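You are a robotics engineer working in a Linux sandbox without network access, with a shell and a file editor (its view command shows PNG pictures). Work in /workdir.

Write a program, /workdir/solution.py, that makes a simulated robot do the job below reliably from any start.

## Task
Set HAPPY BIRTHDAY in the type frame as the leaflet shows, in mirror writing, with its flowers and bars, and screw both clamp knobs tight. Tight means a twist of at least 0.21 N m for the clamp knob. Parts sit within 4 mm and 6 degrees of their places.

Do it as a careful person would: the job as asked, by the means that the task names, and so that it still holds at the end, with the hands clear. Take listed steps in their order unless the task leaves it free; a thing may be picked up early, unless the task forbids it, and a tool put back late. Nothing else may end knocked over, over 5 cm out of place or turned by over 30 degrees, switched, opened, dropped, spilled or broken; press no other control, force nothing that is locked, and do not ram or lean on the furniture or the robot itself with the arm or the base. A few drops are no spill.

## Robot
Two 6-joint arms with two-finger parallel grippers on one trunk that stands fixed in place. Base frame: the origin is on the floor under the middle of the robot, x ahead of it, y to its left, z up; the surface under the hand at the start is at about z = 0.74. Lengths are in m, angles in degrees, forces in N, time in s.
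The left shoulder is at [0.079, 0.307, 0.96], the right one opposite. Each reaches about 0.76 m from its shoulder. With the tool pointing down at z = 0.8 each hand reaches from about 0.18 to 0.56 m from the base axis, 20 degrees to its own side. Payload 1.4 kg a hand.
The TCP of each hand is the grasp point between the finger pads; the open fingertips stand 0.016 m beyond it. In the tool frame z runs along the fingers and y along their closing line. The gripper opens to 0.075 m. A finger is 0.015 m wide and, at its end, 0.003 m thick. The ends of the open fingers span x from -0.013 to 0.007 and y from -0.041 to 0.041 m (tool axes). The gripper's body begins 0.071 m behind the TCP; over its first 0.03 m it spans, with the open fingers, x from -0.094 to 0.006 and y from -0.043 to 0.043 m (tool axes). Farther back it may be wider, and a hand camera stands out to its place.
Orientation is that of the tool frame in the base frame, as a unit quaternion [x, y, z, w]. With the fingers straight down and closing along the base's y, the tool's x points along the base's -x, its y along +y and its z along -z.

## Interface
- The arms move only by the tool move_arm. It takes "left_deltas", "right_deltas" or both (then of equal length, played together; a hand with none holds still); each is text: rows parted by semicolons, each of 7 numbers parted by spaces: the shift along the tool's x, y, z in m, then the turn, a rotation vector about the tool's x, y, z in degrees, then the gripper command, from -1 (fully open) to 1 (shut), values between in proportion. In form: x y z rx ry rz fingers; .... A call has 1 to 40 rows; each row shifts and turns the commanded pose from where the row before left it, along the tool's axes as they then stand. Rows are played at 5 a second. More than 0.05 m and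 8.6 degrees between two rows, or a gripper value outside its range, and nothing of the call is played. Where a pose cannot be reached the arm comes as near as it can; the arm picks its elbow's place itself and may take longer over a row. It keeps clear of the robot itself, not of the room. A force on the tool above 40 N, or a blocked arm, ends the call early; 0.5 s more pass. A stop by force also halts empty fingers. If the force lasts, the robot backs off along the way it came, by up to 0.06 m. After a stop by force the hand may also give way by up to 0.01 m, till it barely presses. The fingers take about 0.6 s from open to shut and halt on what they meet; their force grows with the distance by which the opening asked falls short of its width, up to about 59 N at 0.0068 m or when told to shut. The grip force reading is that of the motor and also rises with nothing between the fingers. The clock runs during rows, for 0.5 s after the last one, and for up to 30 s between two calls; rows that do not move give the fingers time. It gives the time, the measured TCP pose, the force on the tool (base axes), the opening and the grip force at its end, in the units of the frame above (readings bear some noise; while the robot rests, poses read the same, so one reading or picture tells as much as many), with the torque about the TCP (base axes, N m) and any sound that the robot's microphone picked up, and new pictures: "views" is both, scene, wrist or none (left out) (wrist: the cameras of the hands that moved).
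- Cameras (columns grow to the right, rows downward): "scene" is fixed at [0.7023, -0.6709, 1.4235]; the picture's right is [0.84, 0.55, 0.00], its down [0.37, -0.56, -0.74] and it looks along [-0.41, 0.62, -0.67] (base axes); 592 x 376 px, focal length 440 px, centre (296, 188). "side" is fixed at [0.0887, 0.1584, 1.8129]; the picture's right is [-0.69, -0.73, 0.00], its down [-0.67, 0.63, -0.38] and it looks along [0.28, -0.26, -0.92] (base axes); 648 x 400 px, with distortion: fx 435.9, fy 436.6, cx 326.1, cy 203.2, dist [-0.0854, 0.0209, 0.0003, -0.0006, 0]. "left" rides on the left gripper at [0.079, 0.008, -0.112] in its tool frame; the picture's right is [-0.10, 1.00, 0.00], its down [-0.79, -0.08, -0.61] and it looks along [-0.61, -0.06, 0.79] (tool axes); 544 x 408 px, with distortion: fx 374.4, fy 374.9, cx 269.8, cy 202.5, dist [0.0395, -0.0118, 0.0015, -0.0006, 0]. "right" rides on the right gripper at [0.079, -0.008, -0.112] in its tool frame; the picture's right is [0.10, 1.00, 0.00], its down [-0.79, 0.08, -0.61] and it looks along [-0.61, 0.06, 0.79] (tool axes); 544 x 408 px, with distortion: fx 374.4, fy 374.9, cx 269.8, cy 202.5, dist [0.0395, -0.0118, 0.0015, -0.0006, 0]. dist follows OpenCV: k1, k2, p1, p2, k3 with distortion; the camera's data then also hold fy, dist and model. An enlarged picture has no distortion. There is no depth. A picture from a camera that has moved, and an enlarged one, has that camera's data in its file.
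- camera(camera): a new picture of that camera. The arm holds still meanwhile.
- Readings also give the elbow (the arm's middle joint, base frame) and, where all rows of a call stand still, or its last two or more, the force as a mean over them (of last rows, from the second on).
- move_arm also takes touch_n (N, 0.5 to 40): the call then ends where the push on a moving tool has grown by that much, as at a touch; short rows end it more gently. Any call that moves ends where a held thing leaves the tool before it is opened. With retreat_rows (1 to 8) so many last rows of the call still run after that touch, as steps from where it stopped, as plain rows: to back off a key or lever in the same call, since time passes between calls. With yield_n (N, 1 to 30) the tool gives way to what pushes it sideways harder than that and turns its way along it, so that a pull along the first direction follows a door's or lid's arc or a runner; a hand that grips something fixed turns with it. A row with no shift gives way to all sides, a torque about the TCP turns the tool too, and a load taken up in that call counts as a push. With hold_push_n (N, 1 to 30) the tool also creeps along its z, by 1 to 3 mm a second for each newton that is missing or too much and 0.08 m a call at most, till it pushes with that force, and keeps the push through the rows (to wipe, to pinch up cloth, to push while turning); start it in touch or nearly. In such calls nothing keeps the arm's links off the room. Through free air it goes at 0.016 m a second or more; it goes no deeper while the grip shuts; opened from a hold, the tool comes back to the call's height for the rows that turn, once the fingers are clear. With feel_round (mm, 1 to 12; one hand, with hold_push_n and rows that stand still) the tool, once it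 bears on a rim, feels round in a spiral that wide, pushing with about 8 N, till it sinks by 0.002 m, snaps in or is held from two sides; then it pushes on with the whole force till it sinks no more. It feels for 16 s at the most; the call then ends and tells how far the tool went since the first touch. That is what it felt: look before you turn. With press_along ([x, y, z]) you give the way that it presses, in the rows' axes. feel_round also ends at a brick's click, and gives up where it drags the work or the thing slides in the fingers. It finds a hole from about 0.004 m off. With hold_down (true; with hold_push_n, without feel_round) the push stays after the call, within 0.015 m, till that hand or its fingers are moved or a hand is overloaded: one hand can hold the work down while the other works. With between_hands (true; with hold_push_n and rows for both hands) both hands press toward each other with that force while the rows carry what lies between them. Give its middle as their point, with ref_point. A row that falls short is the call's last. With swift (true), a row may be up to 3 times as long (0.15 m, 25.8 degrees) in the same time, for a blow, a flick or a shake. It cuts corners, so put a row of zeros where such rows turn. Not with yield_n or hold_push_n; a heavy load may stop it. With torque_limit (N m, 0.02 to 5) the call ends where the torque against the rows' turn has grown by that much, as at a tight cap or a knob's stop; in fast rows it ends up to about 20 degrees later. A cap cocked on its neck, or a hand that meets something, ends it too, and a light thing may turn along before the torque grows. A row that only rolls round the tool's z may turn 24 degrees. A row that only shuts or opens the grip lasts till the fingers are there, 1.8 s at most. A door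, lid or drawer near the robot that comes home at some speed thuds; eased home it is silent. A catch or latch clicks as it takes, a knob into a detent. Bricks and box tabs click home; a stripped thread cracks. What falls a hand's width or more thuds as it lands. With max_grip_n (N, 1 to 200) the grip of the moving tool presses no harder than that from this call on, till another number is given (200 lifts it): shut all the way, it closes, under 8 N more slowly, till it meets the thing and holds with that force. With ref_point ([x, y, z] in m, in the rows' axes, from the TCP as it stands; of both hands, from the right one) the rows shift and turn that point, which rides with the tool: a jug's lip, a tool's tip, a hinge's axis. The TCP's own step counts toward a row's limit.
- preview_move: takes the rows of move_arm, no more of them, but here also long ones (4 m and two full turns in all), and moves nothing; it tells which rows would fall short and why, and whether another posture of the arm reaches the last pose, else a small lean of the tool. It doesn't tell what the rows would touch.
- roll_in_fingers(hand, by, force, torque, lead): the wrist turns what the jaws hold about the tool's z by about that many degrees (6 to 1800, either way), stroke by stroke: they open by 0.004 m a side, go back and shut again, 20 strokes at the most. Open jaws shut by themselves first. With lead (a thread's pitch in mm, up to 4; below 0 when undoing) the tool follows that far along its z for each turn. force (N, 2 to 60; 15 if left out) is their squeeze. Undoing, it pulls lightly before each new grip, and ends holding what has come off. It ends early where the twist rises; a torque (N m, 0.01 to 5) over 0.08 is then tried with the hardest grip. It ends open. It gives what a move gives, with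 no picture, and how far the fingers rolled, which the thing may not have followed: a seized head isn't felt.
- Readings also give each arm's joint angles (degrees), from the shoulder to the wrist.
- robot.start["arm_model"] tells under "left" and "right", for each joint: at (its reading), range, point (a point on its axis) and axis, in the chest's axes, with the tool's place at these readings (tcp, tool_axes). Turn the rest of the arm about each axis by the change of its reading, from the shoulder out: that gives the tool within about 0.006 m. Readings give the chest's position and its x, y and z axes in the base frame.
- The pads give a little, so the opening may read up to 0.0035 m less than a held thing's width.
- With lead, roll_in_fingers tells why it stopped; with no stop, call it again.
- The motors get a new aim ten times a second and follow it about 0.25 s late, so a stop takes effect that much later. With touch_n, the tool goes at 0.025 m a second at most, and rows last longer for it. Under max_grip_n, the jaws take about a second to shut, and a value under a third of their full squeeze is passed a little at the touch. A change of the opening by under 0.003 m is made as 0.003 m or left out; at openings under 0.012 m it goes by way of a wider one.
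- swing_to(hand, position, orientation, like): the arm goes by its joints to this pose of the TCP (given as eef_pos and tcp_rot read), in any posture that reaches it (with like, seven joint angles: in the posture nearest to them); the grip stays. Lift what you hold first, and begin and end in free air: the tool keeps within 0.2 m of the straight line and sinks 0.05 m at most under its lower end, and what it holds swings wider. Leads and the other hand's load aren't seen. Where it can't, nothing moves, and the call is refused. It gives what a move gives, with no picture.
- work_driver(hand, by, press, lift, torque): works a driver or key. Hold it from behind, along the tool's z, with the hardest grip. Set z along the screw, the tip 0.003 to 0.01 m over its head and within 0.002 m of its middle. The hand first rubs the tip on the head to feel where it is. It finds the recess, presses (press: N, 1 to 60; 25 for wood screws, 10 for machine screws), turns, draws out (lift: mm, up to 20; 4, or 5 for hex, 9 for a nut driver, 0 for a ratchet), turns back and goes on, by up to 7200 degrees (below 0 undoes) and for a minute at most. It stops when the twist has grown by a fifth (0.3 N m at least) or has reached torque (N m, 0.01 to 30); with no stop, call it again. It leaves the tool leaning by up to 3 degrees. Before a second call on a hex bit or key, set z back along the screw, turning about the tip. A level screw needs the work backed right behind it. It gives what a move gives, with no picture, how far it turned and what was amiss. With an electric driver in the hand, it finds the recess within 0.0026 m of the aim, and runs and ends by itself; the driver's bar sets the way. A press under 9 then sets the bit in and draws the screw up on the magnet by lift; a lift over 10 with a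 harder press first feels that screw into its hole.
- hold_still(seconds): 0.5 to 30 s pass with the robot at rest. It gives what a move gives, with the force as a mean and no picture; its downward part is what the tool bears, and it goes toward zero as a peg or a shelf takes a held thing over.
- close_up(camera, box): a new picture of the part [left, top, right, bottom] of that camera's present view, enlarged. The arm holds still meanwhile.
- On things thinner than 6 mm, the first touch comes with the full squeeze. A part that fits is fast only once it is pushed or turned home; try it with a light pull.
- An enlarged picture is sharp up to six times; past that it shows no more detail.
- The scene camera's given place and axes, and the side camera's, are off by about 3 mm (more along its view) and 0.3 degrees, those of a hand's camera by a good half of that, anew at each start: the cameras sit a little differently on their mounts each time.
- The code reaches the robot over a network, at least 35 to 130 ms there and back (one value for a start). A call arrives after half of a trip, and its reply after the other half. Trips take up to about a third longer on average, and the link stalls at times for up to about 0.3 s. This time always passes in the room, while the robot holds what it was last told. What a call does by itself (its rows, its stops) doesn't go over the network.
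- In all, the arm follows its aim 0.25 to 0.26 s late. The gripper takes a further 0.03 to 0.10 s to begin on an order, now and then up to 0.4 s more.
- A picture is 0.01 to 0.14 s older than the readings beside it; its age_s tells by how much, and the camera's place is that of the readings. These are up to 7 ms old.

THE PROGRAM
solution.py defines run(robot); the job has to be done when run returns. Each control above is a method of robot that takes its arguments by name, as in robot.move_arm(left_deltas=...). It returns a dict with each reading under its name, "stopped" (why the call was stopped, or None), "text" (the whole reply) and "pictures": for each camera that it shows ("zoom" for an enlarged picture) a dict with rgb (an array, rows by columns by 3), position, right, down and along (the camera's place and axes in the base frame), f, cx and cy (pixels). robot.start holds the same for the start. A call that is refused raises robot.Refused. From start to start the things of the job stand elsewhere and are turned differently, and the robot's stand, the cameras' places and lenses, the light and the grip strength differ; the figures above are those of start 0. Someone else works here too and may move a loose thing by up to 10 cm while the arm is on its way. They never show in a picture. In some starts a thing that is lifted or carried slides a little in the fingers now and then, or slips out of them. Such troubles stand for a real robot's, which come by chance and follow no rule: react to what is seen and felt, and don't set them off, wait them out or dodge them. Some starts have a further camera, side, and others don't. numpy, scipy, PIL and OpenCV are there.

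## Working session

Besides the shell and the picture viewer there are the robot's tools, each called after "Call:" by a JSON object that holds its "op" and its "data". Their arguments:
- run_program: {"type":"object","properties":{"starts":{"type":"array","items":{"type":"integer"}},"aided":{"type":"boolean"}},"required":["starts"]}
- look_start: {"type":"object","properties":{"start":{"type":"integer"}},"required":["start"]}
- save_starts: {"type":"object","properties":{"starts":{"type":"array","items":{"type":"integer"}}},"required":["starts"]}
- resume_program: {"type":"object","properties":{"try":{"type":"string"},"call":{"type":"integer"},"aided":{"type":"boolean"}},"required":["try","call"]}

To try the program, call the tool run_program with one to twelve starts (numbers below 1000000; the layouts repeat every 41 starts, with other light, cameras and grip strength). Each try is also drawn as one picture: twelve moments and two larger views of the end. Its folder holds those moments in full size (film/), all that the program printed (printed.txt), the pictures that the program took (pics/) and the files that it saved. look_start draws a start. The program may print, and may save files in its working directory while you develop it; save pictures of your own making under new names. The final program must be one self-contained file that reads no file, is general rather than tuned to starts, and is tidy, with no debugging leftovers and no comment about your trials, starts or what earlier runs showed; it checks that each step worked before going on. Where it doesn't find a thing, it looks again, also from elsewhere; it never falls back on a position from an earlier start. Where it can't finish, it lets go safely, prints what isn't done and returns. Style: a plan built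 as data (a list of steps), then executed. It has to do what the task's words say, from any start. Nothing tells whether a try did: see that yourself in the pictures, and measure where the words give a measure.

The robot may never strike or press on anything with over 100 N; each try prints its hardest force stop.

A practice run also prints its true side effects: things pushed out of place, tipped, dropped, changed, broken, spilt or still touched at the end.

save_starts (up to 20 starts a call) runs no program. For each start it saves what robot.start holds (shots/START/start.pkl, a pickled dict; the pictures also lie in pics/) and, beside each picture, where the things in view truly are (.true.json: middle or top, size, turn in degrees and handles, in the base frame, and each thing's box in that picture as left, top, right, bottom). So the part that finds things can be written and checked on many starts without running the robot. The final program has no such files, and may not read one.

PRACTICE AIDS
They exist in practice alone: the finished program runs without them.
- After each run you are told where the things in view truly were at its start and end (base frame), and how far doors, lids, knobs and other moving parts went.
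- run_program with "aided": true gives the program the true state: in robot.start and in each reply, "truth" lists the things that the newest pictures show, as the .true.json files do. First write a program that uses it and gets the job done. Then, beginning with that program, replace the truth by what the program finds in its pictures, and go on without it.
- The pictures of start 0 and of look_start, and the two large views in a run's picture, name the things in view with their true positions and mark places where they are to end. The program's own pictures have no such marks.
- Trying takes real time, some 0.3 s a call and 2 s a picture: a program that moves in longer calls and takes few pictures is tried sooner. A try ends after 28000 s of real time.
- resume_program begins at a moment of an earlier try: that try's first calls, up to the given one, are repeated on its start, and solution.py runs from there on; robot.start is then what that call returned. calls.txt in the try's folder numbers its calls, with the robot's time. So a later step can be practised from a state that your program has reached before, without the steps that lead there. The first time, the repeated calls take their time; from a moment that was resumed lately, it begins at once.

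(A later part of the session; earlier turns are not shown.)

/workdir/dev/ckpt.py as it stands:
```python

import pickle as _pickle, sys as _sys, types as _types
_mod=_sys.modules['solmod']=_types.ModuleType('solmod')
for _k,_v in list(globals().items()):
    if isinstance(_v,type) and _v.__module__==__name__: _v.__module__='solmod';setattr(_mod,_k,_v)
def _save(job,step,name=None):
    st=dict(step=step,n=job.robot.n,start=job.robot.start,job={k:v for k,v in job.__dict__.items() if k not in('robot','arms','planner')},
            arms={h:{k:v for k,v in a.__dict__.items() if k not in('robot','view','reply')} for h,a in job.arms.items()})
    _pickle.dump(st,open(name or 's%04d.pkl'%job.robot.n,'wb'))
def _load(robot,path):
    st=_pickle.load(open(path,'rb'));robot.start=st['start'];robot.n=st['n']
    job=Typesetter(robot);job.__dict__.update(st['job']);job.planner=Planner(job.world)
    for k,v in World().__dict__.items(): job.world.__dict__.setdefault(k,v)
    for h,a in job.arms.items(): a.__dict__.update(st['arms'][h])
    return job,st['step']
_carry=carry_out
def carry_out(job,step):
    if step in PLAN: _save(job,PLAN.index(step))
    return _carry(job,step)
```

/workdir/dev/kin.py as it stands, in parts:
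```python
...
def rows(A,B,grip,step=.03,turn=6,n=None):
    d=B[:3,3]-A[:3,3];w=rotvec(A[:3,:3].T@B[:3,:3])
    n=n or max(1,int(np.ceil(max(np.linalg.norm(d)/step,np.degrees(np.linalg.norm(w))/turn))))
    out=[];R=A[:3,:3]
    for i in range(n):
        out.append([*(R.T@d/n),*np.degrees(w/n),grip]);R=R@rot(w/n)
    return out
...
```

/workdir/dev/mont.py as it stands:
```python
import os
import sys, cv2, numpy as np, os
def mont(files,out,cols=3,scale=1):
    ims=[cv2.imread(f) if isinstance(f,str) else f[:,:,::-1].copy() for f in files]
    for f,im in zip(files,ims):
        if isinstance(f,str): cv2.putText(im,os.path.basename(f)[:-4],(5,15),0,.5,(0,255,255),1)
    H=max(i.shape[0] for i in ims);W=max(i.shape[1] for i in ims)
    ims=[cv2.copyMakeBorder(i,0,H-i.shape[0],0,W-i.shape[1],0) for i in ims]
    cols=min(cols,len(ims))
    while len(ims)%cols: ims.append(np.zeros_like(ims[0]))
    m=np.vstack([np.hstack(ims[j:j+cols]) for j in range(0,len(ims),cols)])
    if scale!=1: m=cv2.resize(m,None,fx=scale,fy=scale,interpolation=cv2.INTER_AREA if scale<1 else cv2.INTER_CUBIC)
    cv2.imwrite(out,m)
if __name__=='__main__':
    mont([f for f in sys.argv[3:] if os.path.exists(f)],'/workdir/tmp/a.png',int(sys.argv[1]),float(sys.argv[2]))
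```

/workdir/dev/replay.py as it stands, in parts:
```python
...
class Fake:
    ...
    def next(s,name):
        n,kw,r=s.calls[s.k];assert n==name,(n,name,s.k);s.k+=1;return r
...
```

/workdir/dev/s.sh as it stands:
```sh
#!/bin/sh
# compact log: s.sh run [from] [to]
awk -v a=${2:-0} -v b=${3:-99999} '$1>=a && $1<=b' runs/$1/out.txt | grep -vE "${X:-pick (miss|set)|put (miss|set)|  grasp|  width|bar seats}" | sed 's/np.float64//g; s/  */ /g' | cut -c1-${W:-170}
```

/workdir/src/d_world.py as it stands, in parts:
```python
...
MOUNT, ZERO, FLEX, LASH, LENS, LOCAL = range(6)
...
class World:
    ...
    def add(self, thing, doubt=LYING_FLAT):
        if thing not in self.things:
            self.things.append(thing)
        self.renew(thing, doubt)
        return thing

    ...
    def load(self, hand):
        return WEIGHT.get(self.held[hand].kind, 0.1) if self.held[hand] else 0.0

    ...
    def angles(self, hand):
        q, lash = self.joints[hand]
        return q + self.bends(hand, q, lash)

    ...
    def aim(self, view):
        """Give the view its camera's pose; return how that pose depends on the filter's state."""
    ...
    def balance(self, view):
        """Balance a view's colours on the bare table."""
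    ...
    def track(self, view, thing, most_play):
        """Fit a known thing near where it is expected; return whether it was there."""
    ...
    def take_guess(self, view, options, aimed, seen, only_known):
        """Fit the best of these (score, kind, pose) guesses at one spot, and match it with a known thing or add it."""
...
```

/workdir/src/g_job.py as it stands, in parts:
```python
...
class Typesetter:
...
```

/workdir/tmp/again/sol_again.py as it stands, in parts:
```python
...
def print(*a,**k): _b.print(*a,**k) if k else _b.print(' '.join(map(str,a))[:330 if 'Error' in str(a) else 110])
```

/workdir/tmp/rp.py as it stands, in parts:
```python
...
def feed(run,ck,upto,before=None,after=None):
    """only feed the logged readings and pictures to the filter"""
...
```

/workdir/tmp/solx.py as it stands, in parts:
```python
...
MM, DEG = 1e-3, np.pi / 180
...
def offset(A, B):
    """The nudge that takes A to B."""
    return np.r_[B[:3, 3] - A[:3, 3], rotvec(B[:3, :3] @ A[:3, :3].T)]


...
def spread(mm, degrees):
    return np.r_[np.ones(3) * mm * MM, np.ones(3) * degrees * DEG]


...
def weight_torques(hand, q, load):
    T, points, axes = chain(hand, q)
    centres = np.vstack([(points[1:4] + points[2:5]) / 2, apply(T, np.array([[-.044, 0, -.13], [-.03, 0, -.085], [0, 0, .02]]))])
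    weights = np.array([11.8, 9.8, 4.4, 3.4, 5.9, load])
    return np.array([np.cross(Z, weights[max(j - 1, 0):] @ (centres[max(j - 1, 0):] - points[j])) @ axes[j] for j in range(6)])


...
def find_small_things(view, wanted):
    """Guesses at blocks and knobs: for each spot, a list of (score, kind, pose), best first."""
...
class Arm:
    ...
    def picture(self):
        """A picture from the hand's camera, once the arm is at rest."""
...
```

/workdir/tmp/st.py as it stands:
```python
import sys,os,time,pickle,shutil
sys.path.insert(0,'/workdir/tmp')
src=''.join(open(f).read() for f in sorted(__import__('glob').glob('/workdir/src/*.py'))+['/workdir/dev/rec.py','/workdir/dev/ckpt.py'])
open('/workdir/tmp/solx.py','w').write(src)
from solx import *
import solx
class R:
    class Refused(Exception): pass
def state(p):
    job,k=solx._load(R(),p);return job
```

```bash
cd /workdir; X="scan|bar seats" W=200 sh dev/s.sh 031_start12 255 345
```

```text
 259 434 move bar left cost 7.2 direct [0.578 0.206] [-1. 0. 23.] [ 0. 0. -1.] 0.036000000000000004
 263 441 pick miss False [-5. 1.8 -7.6 0. 0.8 0. ]
 265 444 pick set [ 0.6 0.7 -0.3 -0.3 0.3 0.1]
 266 446 width 0.0141 0.018000000000000002 52.0
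 267 446 TROUBLE lay spacing bar 2 the fingers did not close on the bar
 273 458 move bar left cost 7.7 direct [0.578 0.206] [ 7.134 -0. 21.356] [-0.5 0. -0.866] 0.036000000000000004
 279 466 pick miss False [-0.8 0.6 -0.3 0. -0.3 -0.1]
 279 466 pick set [-0.8 0.6 -0.3 0. -0.3 -0.1]
 280 467 width 0.0141 0.018000000000000002 51.9
 281 468 TROUBLE lay spacing bar 2 the fingers did not close on the bar
 287 477 move bar left cost 11.6 direct [0.579 0.206] [41.794 -0. 22.931] [-0.174 0. -0.985] 0.036000000000000004
 291 483 pick miss False [-6.9 2.1 -6.4 0.3 1.1 0.1]
 292 484 pick set [-0.8 0.1 -0.6 -0.2 0.1 0.1]
 293 486 width 0.0169 0.018000000000000002 51.7
 295 488 grasp [(array([-0.5, 0.1, 0.2, -0. , 0. , -0.1]), 0.62), (array([-3.2, 0.2, 0.3, -0.1, -1.2, -0.2]), 0.88)]
 299 495 STOPPED move_arm stopped in row 12 (left hand): the arm was blocked; the commanded pose is now the measured one
 299 495 TROUBLE lay spacing bar 2 the left arm was stopped in row 12 (left hand): the arm was blocked; the commanded pose is now the measured one
 302 498 lay down bar 0.9 [0.5 0.3] [0. 0. 1.] [0. 0. 1.]
 304 502 grasp [(array([ 0. , -0.3, -0.4, 0. , -1. , 0.3]), 0.9), (array([-0.6, -0.5, 0.6, 0.1, -1.5, 0.4]), 0.9)]
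 306 505 grasp [(array([ 0. , -0.4, -0.5, 0. , -1. , 0.4]), 0.9), (array([-1.3, -0. , -3.1, -0. , -4.9, 0. ]), 0.92)]
 306 505 put miss [-3. -0.5 -1.1 0.1 0.4 -0. ]
 308 508 put set [-0.5 0.5 -0.7 0.4 -0.1 0. ]
 309 510 put down [-2.4 -0.5 0.8 0. 0.6 -0.1]
 313 514 lies True [-2.7 -0. -0.1 0. 0. 0. ]
 313 514 move bar left cost 4.2 direct [0.498 0.3 ] [ 7.134 -0. 21.356] [-0.5 0. -0.866] 0.036000000000000004
 317 520 pick miss True [-0.8 -0.5 -0.1 -0.1 0.3 -0. ]
 317 520 pick set [-0.8 -0.5 -0.1 -0.1 0.3 -0. ]
 318 522 width 0.0167 0.018000000000000002 52.3
 320 524 grasp [(array([ 0.2, 0.2, 0.4, -0.1, -0.7, -0.1]), 0.9), (array([-0.1, 0.1, 0.9, -0.1, -0.7, -0.1]), 0.9)]
 322 528 grasp [(array([ 0.2, 0.1, 0.3, -0.1, -0.5, -0.1]), 0.88), (array([ 0.1, 0.1, 0.7, -0.1, -0.6, -0.2]), 0.88)]
 324 530 grasp [(array([ 0.3, 0.1, 0.4, -0.1, -0.6, -0.1]), 0.88), (array([ 0.3, 0.1, 0.6, -0.1, -0.7, -0.2]), 0.86)]
 324 530 put miss [-1.2 0.3 -0.3 -0.1 0.2 -0. ]
 324 530 put set [-1.2 0.3 -0.3 -0.1 0.2 -0. ]
 326 533 grasp [(array([ 0.3, 0.1, 0.4, -0.1, -0.7, -0.1]), 0.86), (array([ 0.3, 0.1, 0.7, -0.1, -0.8, -0.2]), 0.86)]
 326 533 put miss [ 4. -3.4 10.2 -0.8 -0.8 -0.1]
 333 543 put set [ 5.5 -3.9 9.5 -0.6 -0.8 -0.1]
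 333 543 TROUBLE lay spacing bar 2 the bar does not get to its place
 337 548 lay down bar 1.0 [0.475 0.275] [0. 0. 1.] [0. 0. 1.]
 339 552 grasp [(array([ 0.3, 0.2, 0.4, -0.1, -0.7, -0.1]), 0.9), (array([-0.2, 0.1, 1.1, -0.1, -0.8, -0.1]), 0.9)]
 341 555 grasp [(array([ 0.2, 0.2, 0.4, -0.1, -0.7, -0.1]), 0.9), (array([-0.1, 0.1, 0.9, -0.1, -0.8, -0.1]), 0.9)]
 341 555 put miss [-0.3 -0.4 -0.5 -0.2 0.2 0.2]
 341 555 put set [-0.3 -0.4 -0.5 -0.2 0.2 0.2]
 342 557 put down [ 0.7 -0.3 0.7 -0.2 -0.3 0.1]
```

```bash
cd /workdir; r=runs/031_start10; ls $r/o01[2-5]*.jpg | tr '\n' ' '; python dev/mont.py 2 0.62 $r/o0136.jpg $r/o0139.jpg $r/o0144.jpg $r/o0146.jpg
```

```text
runs/031_start10/o0120.jpg runs/031_start10/o0122.jpg runs/031_start10/o0129.jpg runs/031_start10/o0134.jpg runs/031_start10/o0136.jpg runs/031_start10/o0139.jpg runs/031_start10/o0142.jpg runs/031_start10/o0144.jpg runs/031_start10/o0146.jpg runs/031_start10/o0159.jpg 
```

View /workdir/tmp/a.png

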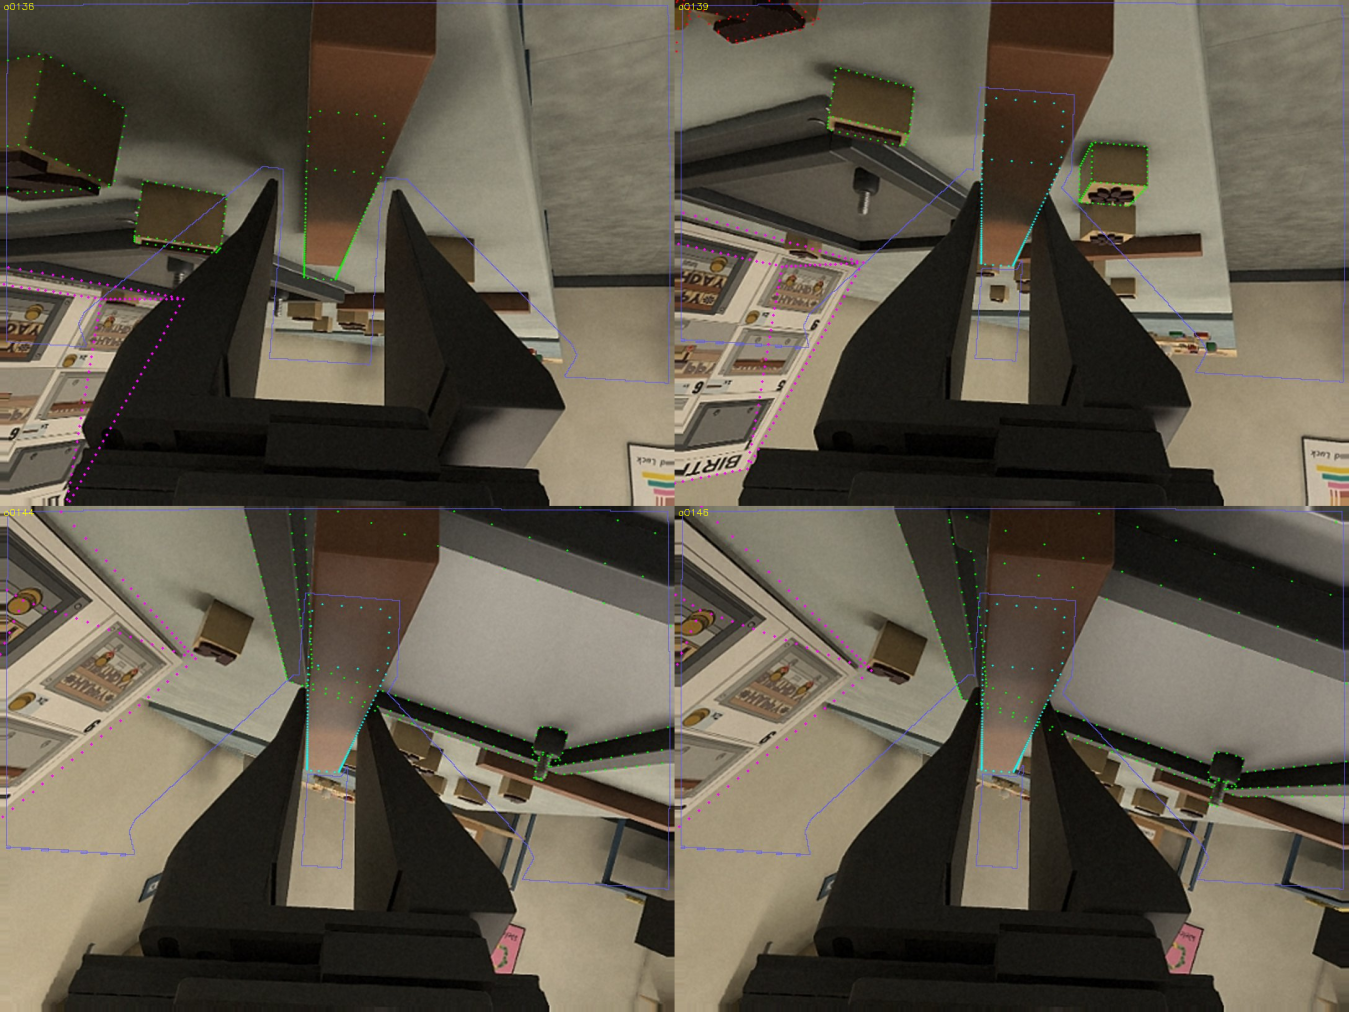

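```bash
cd /workdir; X="scan|bar seats" W=200 sh dev/s.sh 031_start10 89 129;  X="scan|bar seats" W=200 sh dev/s.sh 031_start12 245 259; r=runs/031_start10; q=runs/031_start12; ls $r/o01[01]*.jpg $q/o02[5-9]*.jpg $q/o032*.jpg | tr '\n' ' '; python - <<'EOF'
import json,glob
for s in (10,12):
    seen=set()
    for f in glob.glob(f'/workdir/shots/{s}/pics/*.true.json'):
        d=json.load(open(f))
        for t in (d if isinstance(d,list) else d.get('things',d)):
            if 'bar' in str(t)[:60] and str(t.get('middle')) not in seen: seen.add(str(t.get('middle')));print(s,str(t)[:160])
EOF
```

```text
 89 216 bring in bar [0.628 0.221] ((4.6), 'left', array([ 0.19 , -0.098, -0.977]), 0.7) None
 93 225 pick miss True [-1.1 1.4 -0.5 0.2 0.5 0.1]
 94 226 pick set [ 1. 1.3 -0.5 0.2 -0. 0.1]
 95 227 width 0.0171 0.020000000000000004 50.0
 97 229 grasp [(array([ 0. , -0.1, -0.1, -0. , 0.1, 0. ]), 0.82), (array([ 0.1, -0.1, -0.2, -0. , 0.7, 0.1]), 0.82)]
 97 229 lay down bar 3.8 [ 0.425 -0.075] [-0. 0. 1.] [-0. 0. 1.]
 99 233 grasp [(array([ 0. , 0.3, -0. , -0. , 0.1, 0. ]), 0.77), (array([ 0. , 0.3, 0. , -0. , 0.4, 0. ]), 0.81)]
 101 236 grasp [(array([ 0. , 0.3, -0.1, -0.1, 0.2, -0. ]), 0.77), (array([ 0.1, 0.3, -0.3, -0. , 0.8, 0.1]), 0.77)]
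 101 236 put miss [ 1.9 0.6 -0. -0.2 -0.1 0.1]
 102 237 put set [ 0.4 1. 0.4 -0.2 0.3 0. ]
 103 239 put down [-1.8 2.9 0.7 0.5 0.8 0.3]
 107 243 lies True [-2. 2.9 0. 0. 0. 0.2]
 107 243 bring in bar [0.786 0.286] ((9.3), 'left', array([ 0.697, -0.32 , -0.642]), 3.8) None
 111 251 pick miss True [ 2.5 2.2 5.4 -0. -0.7 0.1]
 115 257 pick set [ 0.1 -0.5 1.7 0.4 -0.6 0.2]
 116 258 width 0.0171 0.018000000000000002 49.9
 118 260 grasp [(array([-0.5, 0.2, -0. , -0.2, 0.3, -0.2]), 0.95), (array([-0.9, 0.4, 0.1, -0.3, 0.2, -0.3]), 0.93)]
 118 260 lay down bar 2.5 [0.45 0.15] [0. 0. 1.] [0.21 0. 0.98]
 120 265 grasp [(array([-0.6, 0.1, -0. , -0.1, 0.3, -0.1]), 0.95), (array([-0.8, 0.3, -0. , -0.2, 0.3, -0.2]), 0.93)]
 122 268 grasp [(array([-0.5, 0.2, -0. , -0.1, 0.4, -0.1]), 0.93), (array([-0.7, 0.4, -0.2, -0.2, 0.3, -0.2]), 0.93)]
 122 268 put miss [-1.2 2.5 -0.8 -0.1 0.3 0.1]
 125 271 put set [ 0.7 0.4 0.2 -0.3 -0. -0.5]
 126 273 put down [ 0.6 1.9 -0.6 0. 0. -0. ]
 129 276 lies True [-4.7 2.4 -0.1 -0. 0. -0.1]
 129 276 == lay spacing bar 1
 129 276 move bar right cost 12.2 direct [ 0.425 -0.074] [-49.519 0. 19.899] [ 0.643 0. -0.766] 0.036000000000000004
 245 403 lies False [-0. 0. -0. -0. -0. 0.]
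 247 408 inspected 0.0034706345933424258 [-0.1 0.9 0. 0. -0. 0.6]
 247 408 == lay spacing bar 2
 247 408 move bar left cost 8.3 direct [0.578 0.206] [-1. 0. 23.] [ 0. 0. -1.] 0.036000000000000004
 252 422 TROUBLE lay spacing bar 2 the bar is not where it was
 259 434 move bar left cost 7.2 direct [0.578 0.206] [-1. 0. 23.] [ 0. 0. -1.] 0.036000000000000004
runs/031_start10/o0101.jpg runs/031_start10/o0107.jpg runs/031_start10/o0109.jpg runs/031_start10/o0111.jpg runs/031_start10/o0118.jpg runs/031_start12/o0252.jpg runs/031_start12/o0257.jpg runs/031_start12/o0259.jpg runs/031_start12/o0261.jpg runs/031_start12/o0263.jpg runs/031_start12/o0273.jpg runs/031_start12/o0277.jpg runs/031_start12/o0279.jpg runs/031_start12/o0287.jpg runs/031_start12/o0289.jpg runs/031_start12/o0291.jpg runs/031_start12/o0295.jpg runs/031_start12/o0320.jpg runs/031_start12/o0322.jpg runs/031_start12/o0324.jpg runs/031_start12/o0326.jpg 10 {'name': 'spacing bar', 'centre': [0.614, 0.22, 0.747], 'size': [0.162, 0.018, 0.015], 'yaw': -82.0, 'tilt': 0, 'foot_top_z': [0.74, 0.755], 'box': [347, 141, 3
12 {'name': 'spacing bar', 'centre': [0.564, 0.213, 0.747], 'size': [0.162, 0.018, 0.015], 'yaw': -88.0, 'tilt': 0, 'foot_top_z': [0.74, 0.755], 'box': [294, 108, 
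```

```bash
cd /workdir; r=runs/031_start10; q=runs/031_start12; ls $r/o009*.jpg | tr '\n' ' '; python dev/mont.py 3 0.42 $r/o0091.jpg $r/o0093.jpg $r/o0097.jpg $q/o0252.jpg $q/o0259.jpg $q/o0263.jpg $q/o0295.jpg $q/o0324.jpg $q/o0326.jpg
```

```text
runs/031_start10/o0091.jpg runs/031_start10/o0093.jpg runs/031_start10/o0097.jpg runs/031_start10/o0099.jpg 
```

View /workdir/tmp/a.png

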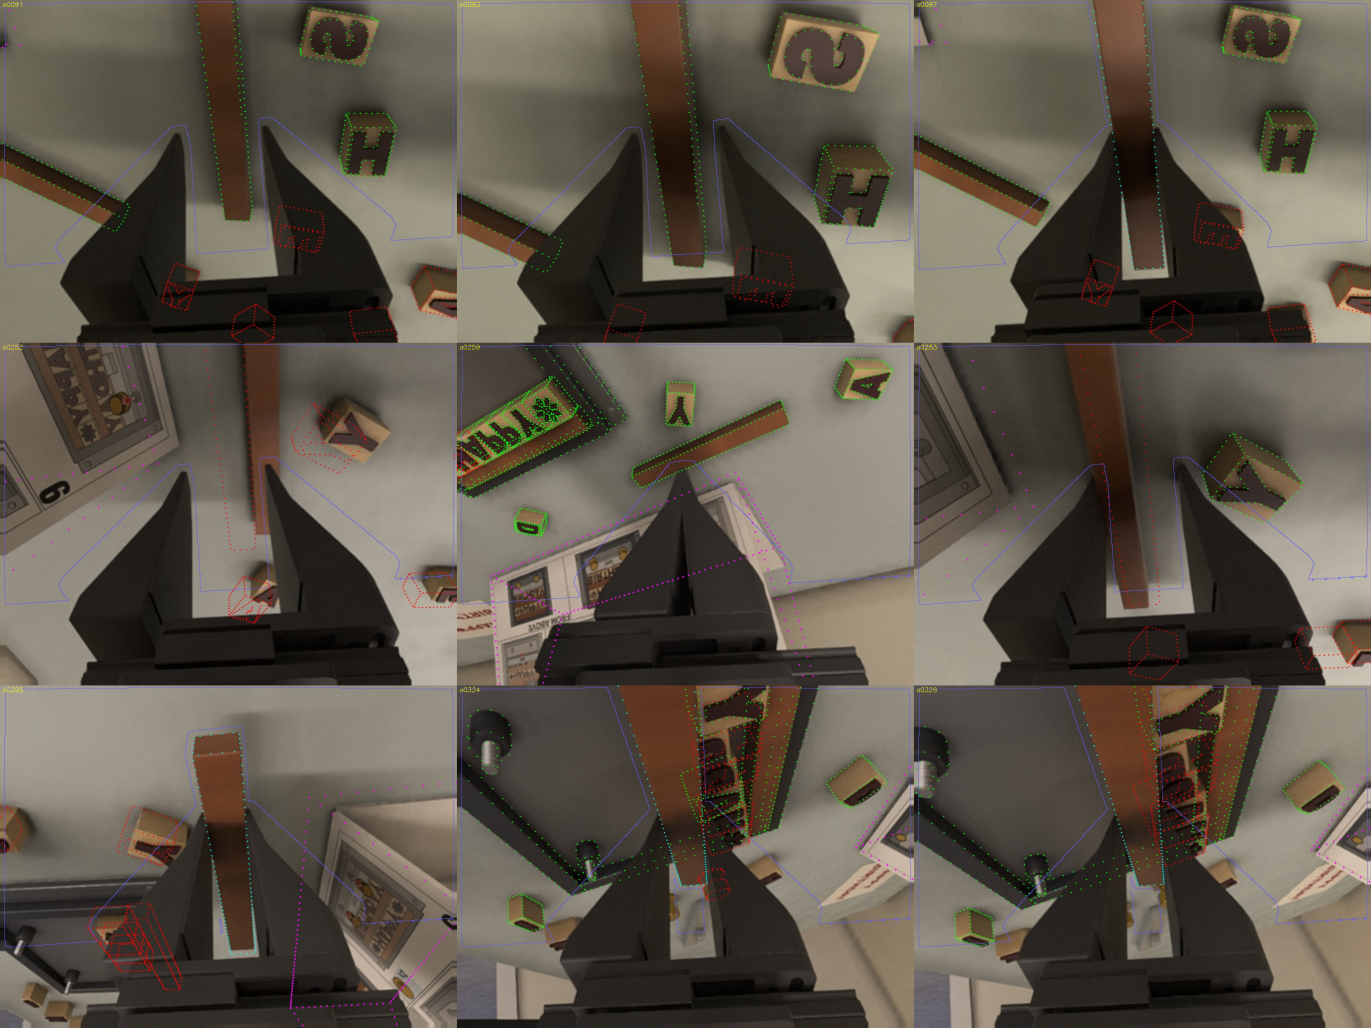

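```bash
cd /workdir; cat tmp/lg.py; python tmp/lg.py runs/031_start12 246 300 | cut -c1-230
```

```text
import pickle,sys
d=sys.argv[1];a,b=int(sys.argv[2]),int(sys.argv[3])
f=open(d+'/log.pkl','rb');pickle.load(f);n=0
while n<b:
    try: name,kw,r=pickle.load(f)
    except EOFError: break
    n+=1
    if n>=a:
        h=next((k[:-7] for k in kw if k.endswith('_deltas')),kw.get('hand',kw.get('camera')))
        rows=kw.get(str(h)+'_deltas','')
        print(n,name,h,rows.count(';')+1,rows[-10:],{k:v for k,v in kw.items() if not k.endswith('deltas') and k not in('position','orientation','like')},*[r.get(k) for k in ('clock',h+'_grip_width',h+'_grip_force',h+'_contact_force',h+'_ft_torque','stopped')])
246 move_arm right 16  1.0000000 {} 407.5 0.0 40.3 [-3.9, -6.3, -0.8] [0.09, 0.02, -0.03] None
247 camera right 1  {'camera': 'right'} None None None None None None
248 swing_to right 1  {'hand': 'right'} 409.6 0.0 40.4 [-0.2, -0.6, -0.8] [0.02, 0.02, 0.0] None
249 move_arm right 2  1.0000000 {} 410.6 0.0 40.0 [-0.6, -1.6, -0.7] [0.0, 0.01, -0.02] None
250 move_arm right 32  1.0000000 {} 417.7 0.0 40.8 [1.9, -1.4, 0.4] [-0.07, 0.01, 0.1] None
251 move_arm left 19  0.0400000 {} 422.2 0.0361 0.1 [2.4, -0.7, 2.4] [0.07, 0.07, -0.04] None
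252 camera left 1  {'camera': 'left'} None None None None None None
253 swing_to left 1  {'hand': 'left'} 423.3 0.0361 0.1 [0.7, 0.1, -0.6] [0.01, 0.04, 0.01] None
254 move_arm left 2  0.0400000 {} 424.3 0.0361 0.1 [4.3, -0.1, -0.1] [0.0, 0.04, -0.01] None
255 camera scene 1  {'camera': 'scene'} None None None None None None
256 move_arm left 12  1.0000000 {} 428.6 0.0 40.3 [-0.1, -1.1, -1.7] [0.07, -0.01, 0.03] None
257 camera left 1  {'camera': 'left'} None None None None None None
258 move_arm left 15  1.0000000 {} 433.5 0.0 40.5 [-6.2, 1.1, -1.2] [-0.03, 0.05, 0.01] None
259 camera left 1  {'camera': 'left'} None None None None None None
260 move_arm left 21  0.0400000 {} 438.8 0.0361 0.0 [-1.5, 0.1, 1.1] [-0.04, 0.04, -0.01] None
261 camera left 1  {'camera': 'left'} None None None None None None
262 move_arm left 9  0.0400000 {} 441.4 0.0361 0.0 [-5.0, 1.0, 0.8] [0.01, -0.03, -0.04] None
263 camera left 1  {'camera': 'left'} None None None None None None
264 move_arm left 4  0.0400000 {} 443.1 0.0361 0.1 [-3.2, 0.7, -0.2] [0.03, -0.08, -0.01] None
265 move_arm left 3  0.0400000 {} 444.3 0.0361 0.1 [-4.1, 0.1, -1.1] [0.02, -0.04, 0.0] None
266 move_arm left 1  1.0000000 {'max_grip_n': 200} 445.5 0.0141 52.0 [0.9, -0.5, -0.2] [-0.01, 0.03, 0.03] None
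267 move_arm left 1  0.0400000 {} 446.5 0.0361 0.1 [-0.8, 0.2, -0.6] [0.01, 0.01, 0.0] None
268 move_arm left 7  0.0400000 {} 448.6 0.0361 0.0 [0.0, 0.5, -1.7] [0.02, -0.01, 0.0] None
269 swing_to left 1  {'hand': 'left'} 449.4 0.0361 0.0 [-0.7, 1.0, 0.2] [0.01, 0.03, 0.02] None
270 move_arm left 2  0.0400000 {} 450.4 0.0361 0.1 [-0.4, -0.2, 0.3] [0.02, 0.03, -0.02] None
271 camera scene 1  {'camera': 'scene'} None None None None None None
272 move_arm left 29  1.0000000 {} 458.2 0.0 39.3 [4.0, -1.0, 0.2] [-0.05, 0.05, 0.06] None
273 camera left 1  {'camera': 'left'} None None None None None None
274 move_arm left 13  0.0400000 {} 461.9 0.0361 0.0 [0.3, -1.5, 1.6] [0.02, 0.06, 0.02] None
275 camera left 1  {'camera': 'left'} None None None None None None
276 move_arm left 2  0.0400000 {} 463.0 0.0361 0.0 [0.3, -0.8, 0.8] [0.02, 0.05, 0.01] None
277 camera left 1  {'camera': 'left'} None None None None None None
278 move_arm left 9  0.0400000 {} 465.7 0.0361 0.1 [-0.8, -0.7, 1.6] [0.06, 0.0, 0.0] None
279 camera left 1  {'camera': 'left'} None None None None None None
280 move_arm left 1  1.0000000 {'max_grip_n': 200} 466.9 0.0141 51.9 [-5.0, 0.0, 3.7] [0.15, -0.05, -0.04] None
281 move_arm left 1  0.0400000 {} 468.0 0.0361 0.0 [-6.6, 0.0, 2.1] [0.06, -0.02, -0.03] None
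282 move_arm left 8  0.0400000 {} 470.2 0.0361 0.1 [-0.4, -0.5, -1.6] [0.02, -0.03, -0.01] None
283 swing_to left 1  {'hand': 'left'} 471.0 0.0361 0.1 [-0.2, 0.4, -0.7] [0.0, 0.0, 0.02] None
284 move_arm left 2  0.0400000 {} 472.0 0.0361 0.0 [-0.6, -0.4, 0.2] [-0.01, 0.03, -0.02] None
285 camera scene 1  {'camera': 'scene'} None None None None None None
286 move_arm left 14  1.0000000 {} 476.9 0.0 39.1 [4.8, -2.7, -1.0] [-0.09, 0.03, -0.04] None
287 camera left 1  {'camera': 'left'} None None None None None None
288 move_arm left 11  0.0400000 {} 480.4 0.0361 0.1 [5.1, 0.6, -0.5] [0.01, 0.02, 0.02] None
289 camera left 1  {'camera': 'left'} None None None None None None
290 move_arm left 8  0.0400000 {} 482.9 0.0361 0.1 [-7.5, 1.2, 1.7] [0.01, -0.08, -0.02] None
291 camera left 1  {'camera': 'left'} None None None None None None
292 move_arm left 4  0.0400000 {} 484.5 0.0361 0.2 [-0.1, 0.0, 0.3] [0.06, -0.03, -0.01] None
293 move_arm left 1  1.0000000 {'max_grip_n': 200} 485.5 0.0169 51.7 [1.6, -0.1, 0.4] [0.01, -0.01, 0.01] None
294 move_arm left 8  1.0000000 {} 487.9 0.0169 52.0 [4.6, -0.6, -0.6] [-0.01, 0.01, -0.05] None
295 camera left 1  {'camera': 'left'} None None None None None None
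296 move_arm left 5  1.0000000 {} 489.8 0.0169 51.4 [5.0, -0.4, -0.5] [0.03, 0.03, -0.01] None
297 swing_to left 1  {'hand': 'left'} 490.6 0.0169 51.7 [-1.4, -0.7, -1.1] [0.02, 0.01, -0.01] None
298 move_arm left 2  1.0000000 {} 491.6 0.0169 51.9 [1.5, -0.3, -0.1] [0.04, -0.02, -0.02] None
299 move_arm left 12  1.0000000 {} 495.2 0.0169 52.6 [-1.3, 2.1, -1.1] [0.03, -0.05, 0.02] stopped in row 12 (left hand): the arm was blocked; the commanded pose is now the measured one
300 move_arm left 1  1.0000000 {} 496.0 0.0169 52.0 [-2.1, 0.8, -0.4] [0.01, -0.02, -0.02] None
```

```bash
cd /workdir/tmp; cat > q3.py <<'EOF'
import pickle,sys,numpy as np
np.set_printoptions(precision=3,suppress=True,linewidth=200)
d=sys.argv[1];want=[int(a) for a in sys.argv[2:]]
f=open(d+'/log.pkl','rb');pickle.load(f);n=0
while n<max(want):
    name,kw,r=pickle.load(f);n+=1
    if n in want:
        h=next((k[:-7] for k in kw if k.endswith('_deltas')),kw.get('hand',kw.get('camera')))
        print(n,name,h,r[h+'_joint angles'],r[h+'_eef_pos'],r[h+'_elbow'],r['text'][:0])
EOF
python q3.py ../runs/031_start12 251 253 254 260 262 265 274 276 278 288 290 294 296 298 299 300; grep -h -E "frame \[" ../runs/031_start12/out.txt | cut -c1-200; cd ..;  python dev/mont.py 3 0.7 runs/031_start12/pics/*25[5]*scene.png runs/031_start12/pics/*271*scene.png runs/031_start12/pics/*285*scene.png 2>&1 | tail -1; ls runs/031_start12/pics/*scene.png; ls runs/031_start12/film
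```

```text
251 move_arm left [5.7, 73.0, 0.0, 29.2, 81.5, 91.0, 95.2] [0.5665, 0.2083, 0.8036] [0.331, 0.2729, 1.037] 
253 swing_to left [5.6, 74.0, 0.0, 28.6, 82.3, 91.0, 95.1] [0.5629, 0.21, 0.7977] [0.332, 0.2729, 1.033] 
254 move_arm left [5.6, 73.9, 0.0, 27.7, 82.3, 91.0, 95.1] [0.5667, 0.2096, 0.8016] [0.332, 0.2729, 1.033] 
260 move_arm left [5.2, 71.4, 0.0, 31.6, 79.1, 91.4, 95.0] [0.5721, 0.2138, 0.8062] [0.3289, 0.2756, 1.0439] 
262 move_arm left [5.2, 72.7, 0.0, 41.2, 70.3, 91.3, 95.2] [0.5608, 0.2142, 0.7528] [0.3309, 0.2749, 1.038] 
265 move_arm left [5.1, 74.1, 0.0, 36.9, 73.0, 90.9, 95.1] [0.5656, 0.2134, 0.7603] [0.3327, 0.275, 1.0319] 
274 move_arm left [4.4, 68.8, 0.0, 36.6, 73.9, 61.7, -84.9] [0.5725, 0.2198, 0.807] [0.3251, 0.2789, 1.0549] 
276 move_arm left [4.4, 68.7, 0.0, 37.1, 73.4, 61.5, -84.9] [0.5725, 0.2197, 0.8054] [0.3248, 0.2801, 1.0559] 
278 move_arm left [4.5, 70.5, 0.0, 44.6, 65.5, 61.4, -84.8] [0.5654, 0.2189, 0.758] [0.3279, 0.279, 1.048] 
288 move_arm left [7.0, 74.6, 0.0, 27.6, 80.6, 81.5, -83.0] [0.5679, 0.2566, 0.7925] [0.3328, 0.2669, 1.0299] 
290 move_arm left [7.4, 72.4, 0.0, 40.3, 70.9, 81.5, -82.6] [0.5575, 0.2538, 0.7561] [0.3291, 0.265, 1.04] 
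294 move_arm left [7.4, 74.0, 0.0, 27.7, 81.3, 81.1, -82.6] [0.5653, 0.252, 0.7974] [0.331, 0.265, 1.033] 
296 move_arm left [7.4, 77.0, 0.0, 23.1, 84.7, 81.1, -82.6] [0.5606, 0.2528, 0.7919] [0.3348, 0.2639, 1.0191] 
298 move_arm left [7.3, 77.9, 0.0, 23.1, 84.9, 81.1, -82.6] [0.5573, 0.2535, 0.7841] [0.3359, 0.2639, 1.015] 
299 move_arm left [35.1, 31.3, 0.0, 100.2, 32.7, 99.0, -58.3] [0.441, 0.1089, 0.8385] [0.1891, 0.21, 1.186] 
300 move_arm left [35.1, 31.3, 0.0, 100.1, 32.6, 99.0, -58.3] [0.4421, 0.1091, 0.8391] [0.1891, 0.21, 1.186] 
  10    18 frame [0.429 0.048 0.74 ] easel [(np.float64(0.7125974608378238), array([0.64 , 0.011]), np.float64(0.04363323129985823))]
ValueError: max() iterable argument is empty
runs/031_start12/pics/000_scene.png
runs/031_start12/pics/013_scene.png
runs/031_start12/pics/293_scene.png
runs/031_start12/pics/310_scene.png
runs/031_start12/pics/324_scene.png
00_0s.png
01_54s.png
02_108s.png
03_156s.png
04_253s.png
05_400s.png
06_560s.png
07_733s.png
08_909s.png
09_1071s.png
10_1326s.png
11_1564s.png
```

```bash
cd /workdir; q=runs/031_start12; python dev/mont.py 2 0.62 $q/o0252.jpg $q/o0261.jpg $q/o0277.jpg $q/o0279.jpg $q/pics/293_scene.png $q/o0289.jpg
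```

```text
(no output)
```

View /workdir/tmp/a.png

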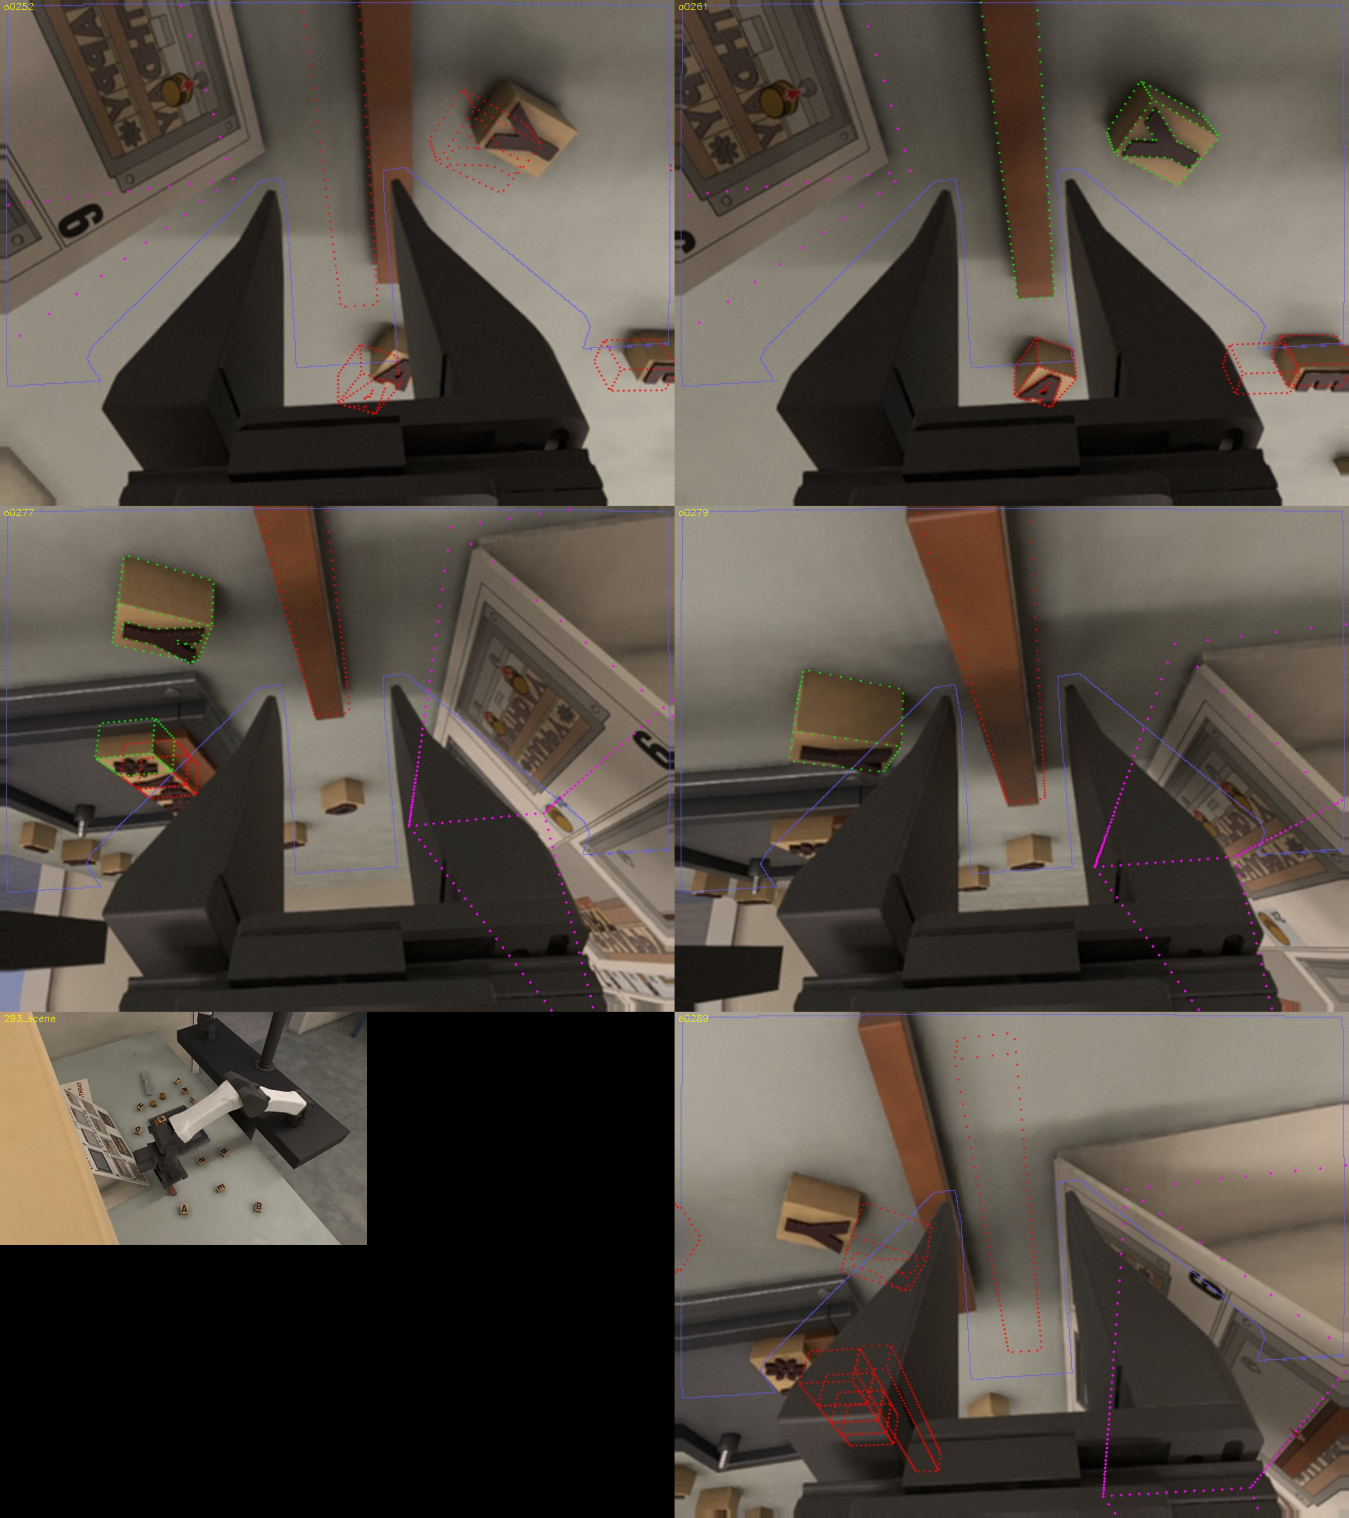

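```bash
cd /workdir/tmp; cat > q4.py <<'EOF'
from rp import *
import copy
def before(job):
    look=solx.Typesetter.look=solx._look
    def look2(self,arm):
        n=self.robot.n;w=self.world
        if n in (252,261,263,275,277,289,291,295):
            keep=copy.deepcopy((w.cov,w.errors,[t.T for t in w.things],[t.missed for t in w.things]));things=list(w.things)
            view=arm.picture();w.aim(view);w.balance(view);T0=view.T
            i=w.slots[arm.hand].reshape(6,6)[LOCAL];w.cov[i,i]+=(2*DEG)**2
            seen=set()
            for o in find_small_things(view,lambda p:True): w.take_guess(view,o,T0,seen,True)
            for t in w.things:
                if t not in seen and w.track(view,t,25*MM): seen.add(t)
            print(n,[t.kind for t in seen],'q',arm.q/DEG,'lash',arm.lash.round(1),'\n   local',w.errors[arm.hand][LOCAL]/DEG,'cam',offset(T0,view.T)/spread(1,1),'\n   torque',weight_torques(arm.hand,w.angles(arm.hand),0))
            w.cov,w.errors=keep[:2]
            for t,T,m in zip(things,*keep[2:]): t.T,t.missed=T,m
        return look(self,arm)
    solx.Typesetter.look=look2
    print(job.world.errors['left']/DEG)
feed('031_start12',247,292,before)
EOF
python q4.py | grep -v '^call'
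```

```text
[[-0.163  0.003  0.023  0.132 -1.335  0.037]
 [ 0.058  0.93  -0.256 -3.987 -1.596  1.031]
 [ 0.     0.034  0.015  0.342  0.516  0.035]
 [ 0.159  0.02   0.032 -0.001  0.068  0.043]
 [-0.069 -0.014 -0.047  0.021  0.173  0.033]
 [ 0.    -0.     0.     0.    -0.    -0.   ]]
252 ['Y', 'bar', 'A', 'E'] q [ 5.702 72.969 29.191 81.51  90.997 95.198] lash [ 1.  1. -1.  1. -1.  1.] 
   local [ 0.077 -1.256 -1.419 -1.35   0.154  0.01 ] cam [ 6.173 -1.252 17.708 -0.235 -4.028 -0.076] 
   torque [ 0.    12.199  4.775  0.09   0.086 -0.005]
261 ['Y', 'bar', 'A', 'E'] q [ 5.169 71.414 31.573 79.049 91.411 95.009] lash [-1.  1. -1.  1.  1.  1.] 
   local [-0.031 -2.028  4.15  -1.742 -0.236 -0.048] cam [-4.246  0.514 -0.148 -0.196  0.366 -0.025] 
   torque [ 0.    12.035  4.706  0.018  0.087 -0.   ]
263 ['Y', 'E'] q [ 5.203 72.738 41.212 70.291 91.302 95.202] lash [-0.8  1.   1.  -1.  -0.1  1. ] 
   local [-0.195 -0.292  0.704  0.161 -0.188 -0.171] cam [-0.746  1.931  0.139 -0.18   0.145  0.056] 
   torque [ 0.    12.008  4.554 -0.04   0.087  0.003]
275 ['Y', '*'] q [  4.437  68.799  36.611  73.916  61.688 -84.897] lash [-1.  1. -1.  1. -1. -1.] 
   local [ 0.042 -0.279  0.84  -0.081 -0.026 -0.014] cam [-2.006 -0.257 -1.37   0.012  0.469 -0.054] 
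   torque [ 0.    12.04   4.748  0.064  0.228 -0.   ]
277 ['Y', '*', 'bar'] q [  4.392  68.732  37.132  73.423  61.505 -84.896] lash [-1.  -0.3  1.  -1.  -1.  -1. ] 
   local [ 0.018 -0.353  1.012 -0.278 -0.265 -0.145] cam [-0.454 -0.339 -0.807 -0.251 -0.049 -0.164] 
   torque [ 0.    12.043  4.747  0.067  0.232  0.   ]
289 [] q [  6.98   74.612  27.597  80.586  81.506 -83.003] lash [-1.  1. -1.  1. -1. -1.] 
   local [-0.001  0.004 -0.003 -0.007 -0.002  0.   ] cam [0. 0. 0. 0. 0. 0.] 
   torque [ 0.    12.217  4.679 -0.013  0.024 -0.002]
291 [] q [  7.429  72.435  40.339  70.929  81.489 -82.594] lash [ 1. -1.  1. -1. -1.  1.] 
   local [-0.     0.001 -0.001 -0.002 -0.001  0.   ] cam [0. 0. 0. 0. 0. 0.] 
   torque [ 0.    12.046  4.582 -0.036  0.025 -0.003]
```

```bash
cd /workdir/tmp; cat > q5.py <<'EOF'
from st import *
f=open('/workdir/runs/031_start12/log.pkl','rb');pickle.load(f)
for n in range(1,300):
    name,kw,r=pickle.load(f)
    if n in (251,260,288,299):
        print(n,r['text'][:150].replace('\n',' | '));rows=np.array([x.split() for x in kw['left_deltas'].split(';')],float);print((rows[-7:,:6]*[1e3,1e3,1e3,1,1,1]).round(1), r['clock'])
    if n in (252,261,289): print(n,{k:v for k,v in r['pictures']['left'].items() if k in('position','age_s')},r['text'][:200])
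EOF
python q5.py
```

```text
251 clock: 422.2 | left_eef_pos: [0.5665, 0.2083, 0.8036] | left_tcp_rot: [-0.703, 0.71, 0.03, -0.013] | left_contact_force: [2.4, -0.7, 2.4] | left_mean force: [
[[ 22.4 -26.6  11.6   0.   -0.2  -3.3]
 [ 26.2 -22.   11.7   0.   -0.2  -3.3]
 [ 29.2 -16.8  11.1   0.1  -0.2  -3.3]
 [ 19.8  -7.5   6.4   0.   -0.1  -2.1]
 [  7.6  -2.3   4.8   0.   -0.   -0.8]
 [  0.    0.    0.    0.    0.    0. ]
 [  0.    0.    0.    0.    0.    0. ]] 422.2
252 {'position': array([0.565, 0.127, 0.914]), 'age_s': 0.091} taken
260 clock: 438.8 | left_eef_pos: [0.5721, 0.2138, 0.8062] | left_tcp_rot: [-0.706, 0.708, 0.022, -0.002] | left_contact_force: [-1.5, 0.1, 1.1] | left_mean force:
[[-3.3 -5.9  7.  -0.5 -0.  -7. ]
 [-3.1 -6.1  6.9 -0.5 -0.1 -7. ]
 [-3.1 -5.9  2.1 -0.5 -0.2 -7. ]
 [-1.7 -9.5  6.8  0.9 -0.1 -4.5]
 [-0.5 -1.6  3.9 -0.1 -0.1 -1.7]
 [ 0.   0.   0.   0.   0.   0. ]
 [ 0.   0.   0.   0.   0.   0. ]] 438.8
261 {'position': array([0.567, 0.132, 0.916]), 'age_s': 0.109} taken
288 clock: 480.4 | left_eef_pos: [0.5679, 0.2566, 0.7925] | left_tcp_rot: [0.704, 0.706, -0.074, 0.026] | left_contact_force: [5.1, 0.6, -0.5] | left_mean force: 
[[-0.2 21.9 14.6  1.8 -5.9  1.9]
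 [ 3.8 21.7 13.2  0.9 -6.1  2. ]
 [ 7.7 20.7 11.5 -0.1 -6.2  2.2]
 [ 7.  12.4  6.4 -0.5 -3.9  1.5]
 [ 2.7  9.7  4.3 -1.5 -1.6  0.8]
 [ 0.   0.   0.   0.   0.   0. ]
 [ 0.   0.   0.   0.   0.   0. ]] 480.4
289 {'position': array([0.582, 0.351, 0.892]), 'age_s': 0.116} taken
299 clock: 495.2 | left_eef_pos: [0.441, 0.1089, 0.8385] | left_tcp_rot: [0.711, 0.686, 0.104, 0.119] | left_contact_force: [-1.3, 2.1, -1.1] | left_mean force: [
[[-22.8 -20.3  -1.   -2.8   0.9   0.6]
 [-19.3 -24.5  -1.8  -2.9   0.5   0.5]
 [-15.1 -28.7   2.3  -2.9   0.1   0.4]
 [ -7.4 -20.3   2.6  -1.9  -0.1   0.2]
 [ -2.3  -7.8   0.2  -0.7  -0.1   0.1]
 [  0.    0.    0.    0.    0.    0. ]
 [  0.    0.    0.    0.    0.    0. ]] 495.2
```

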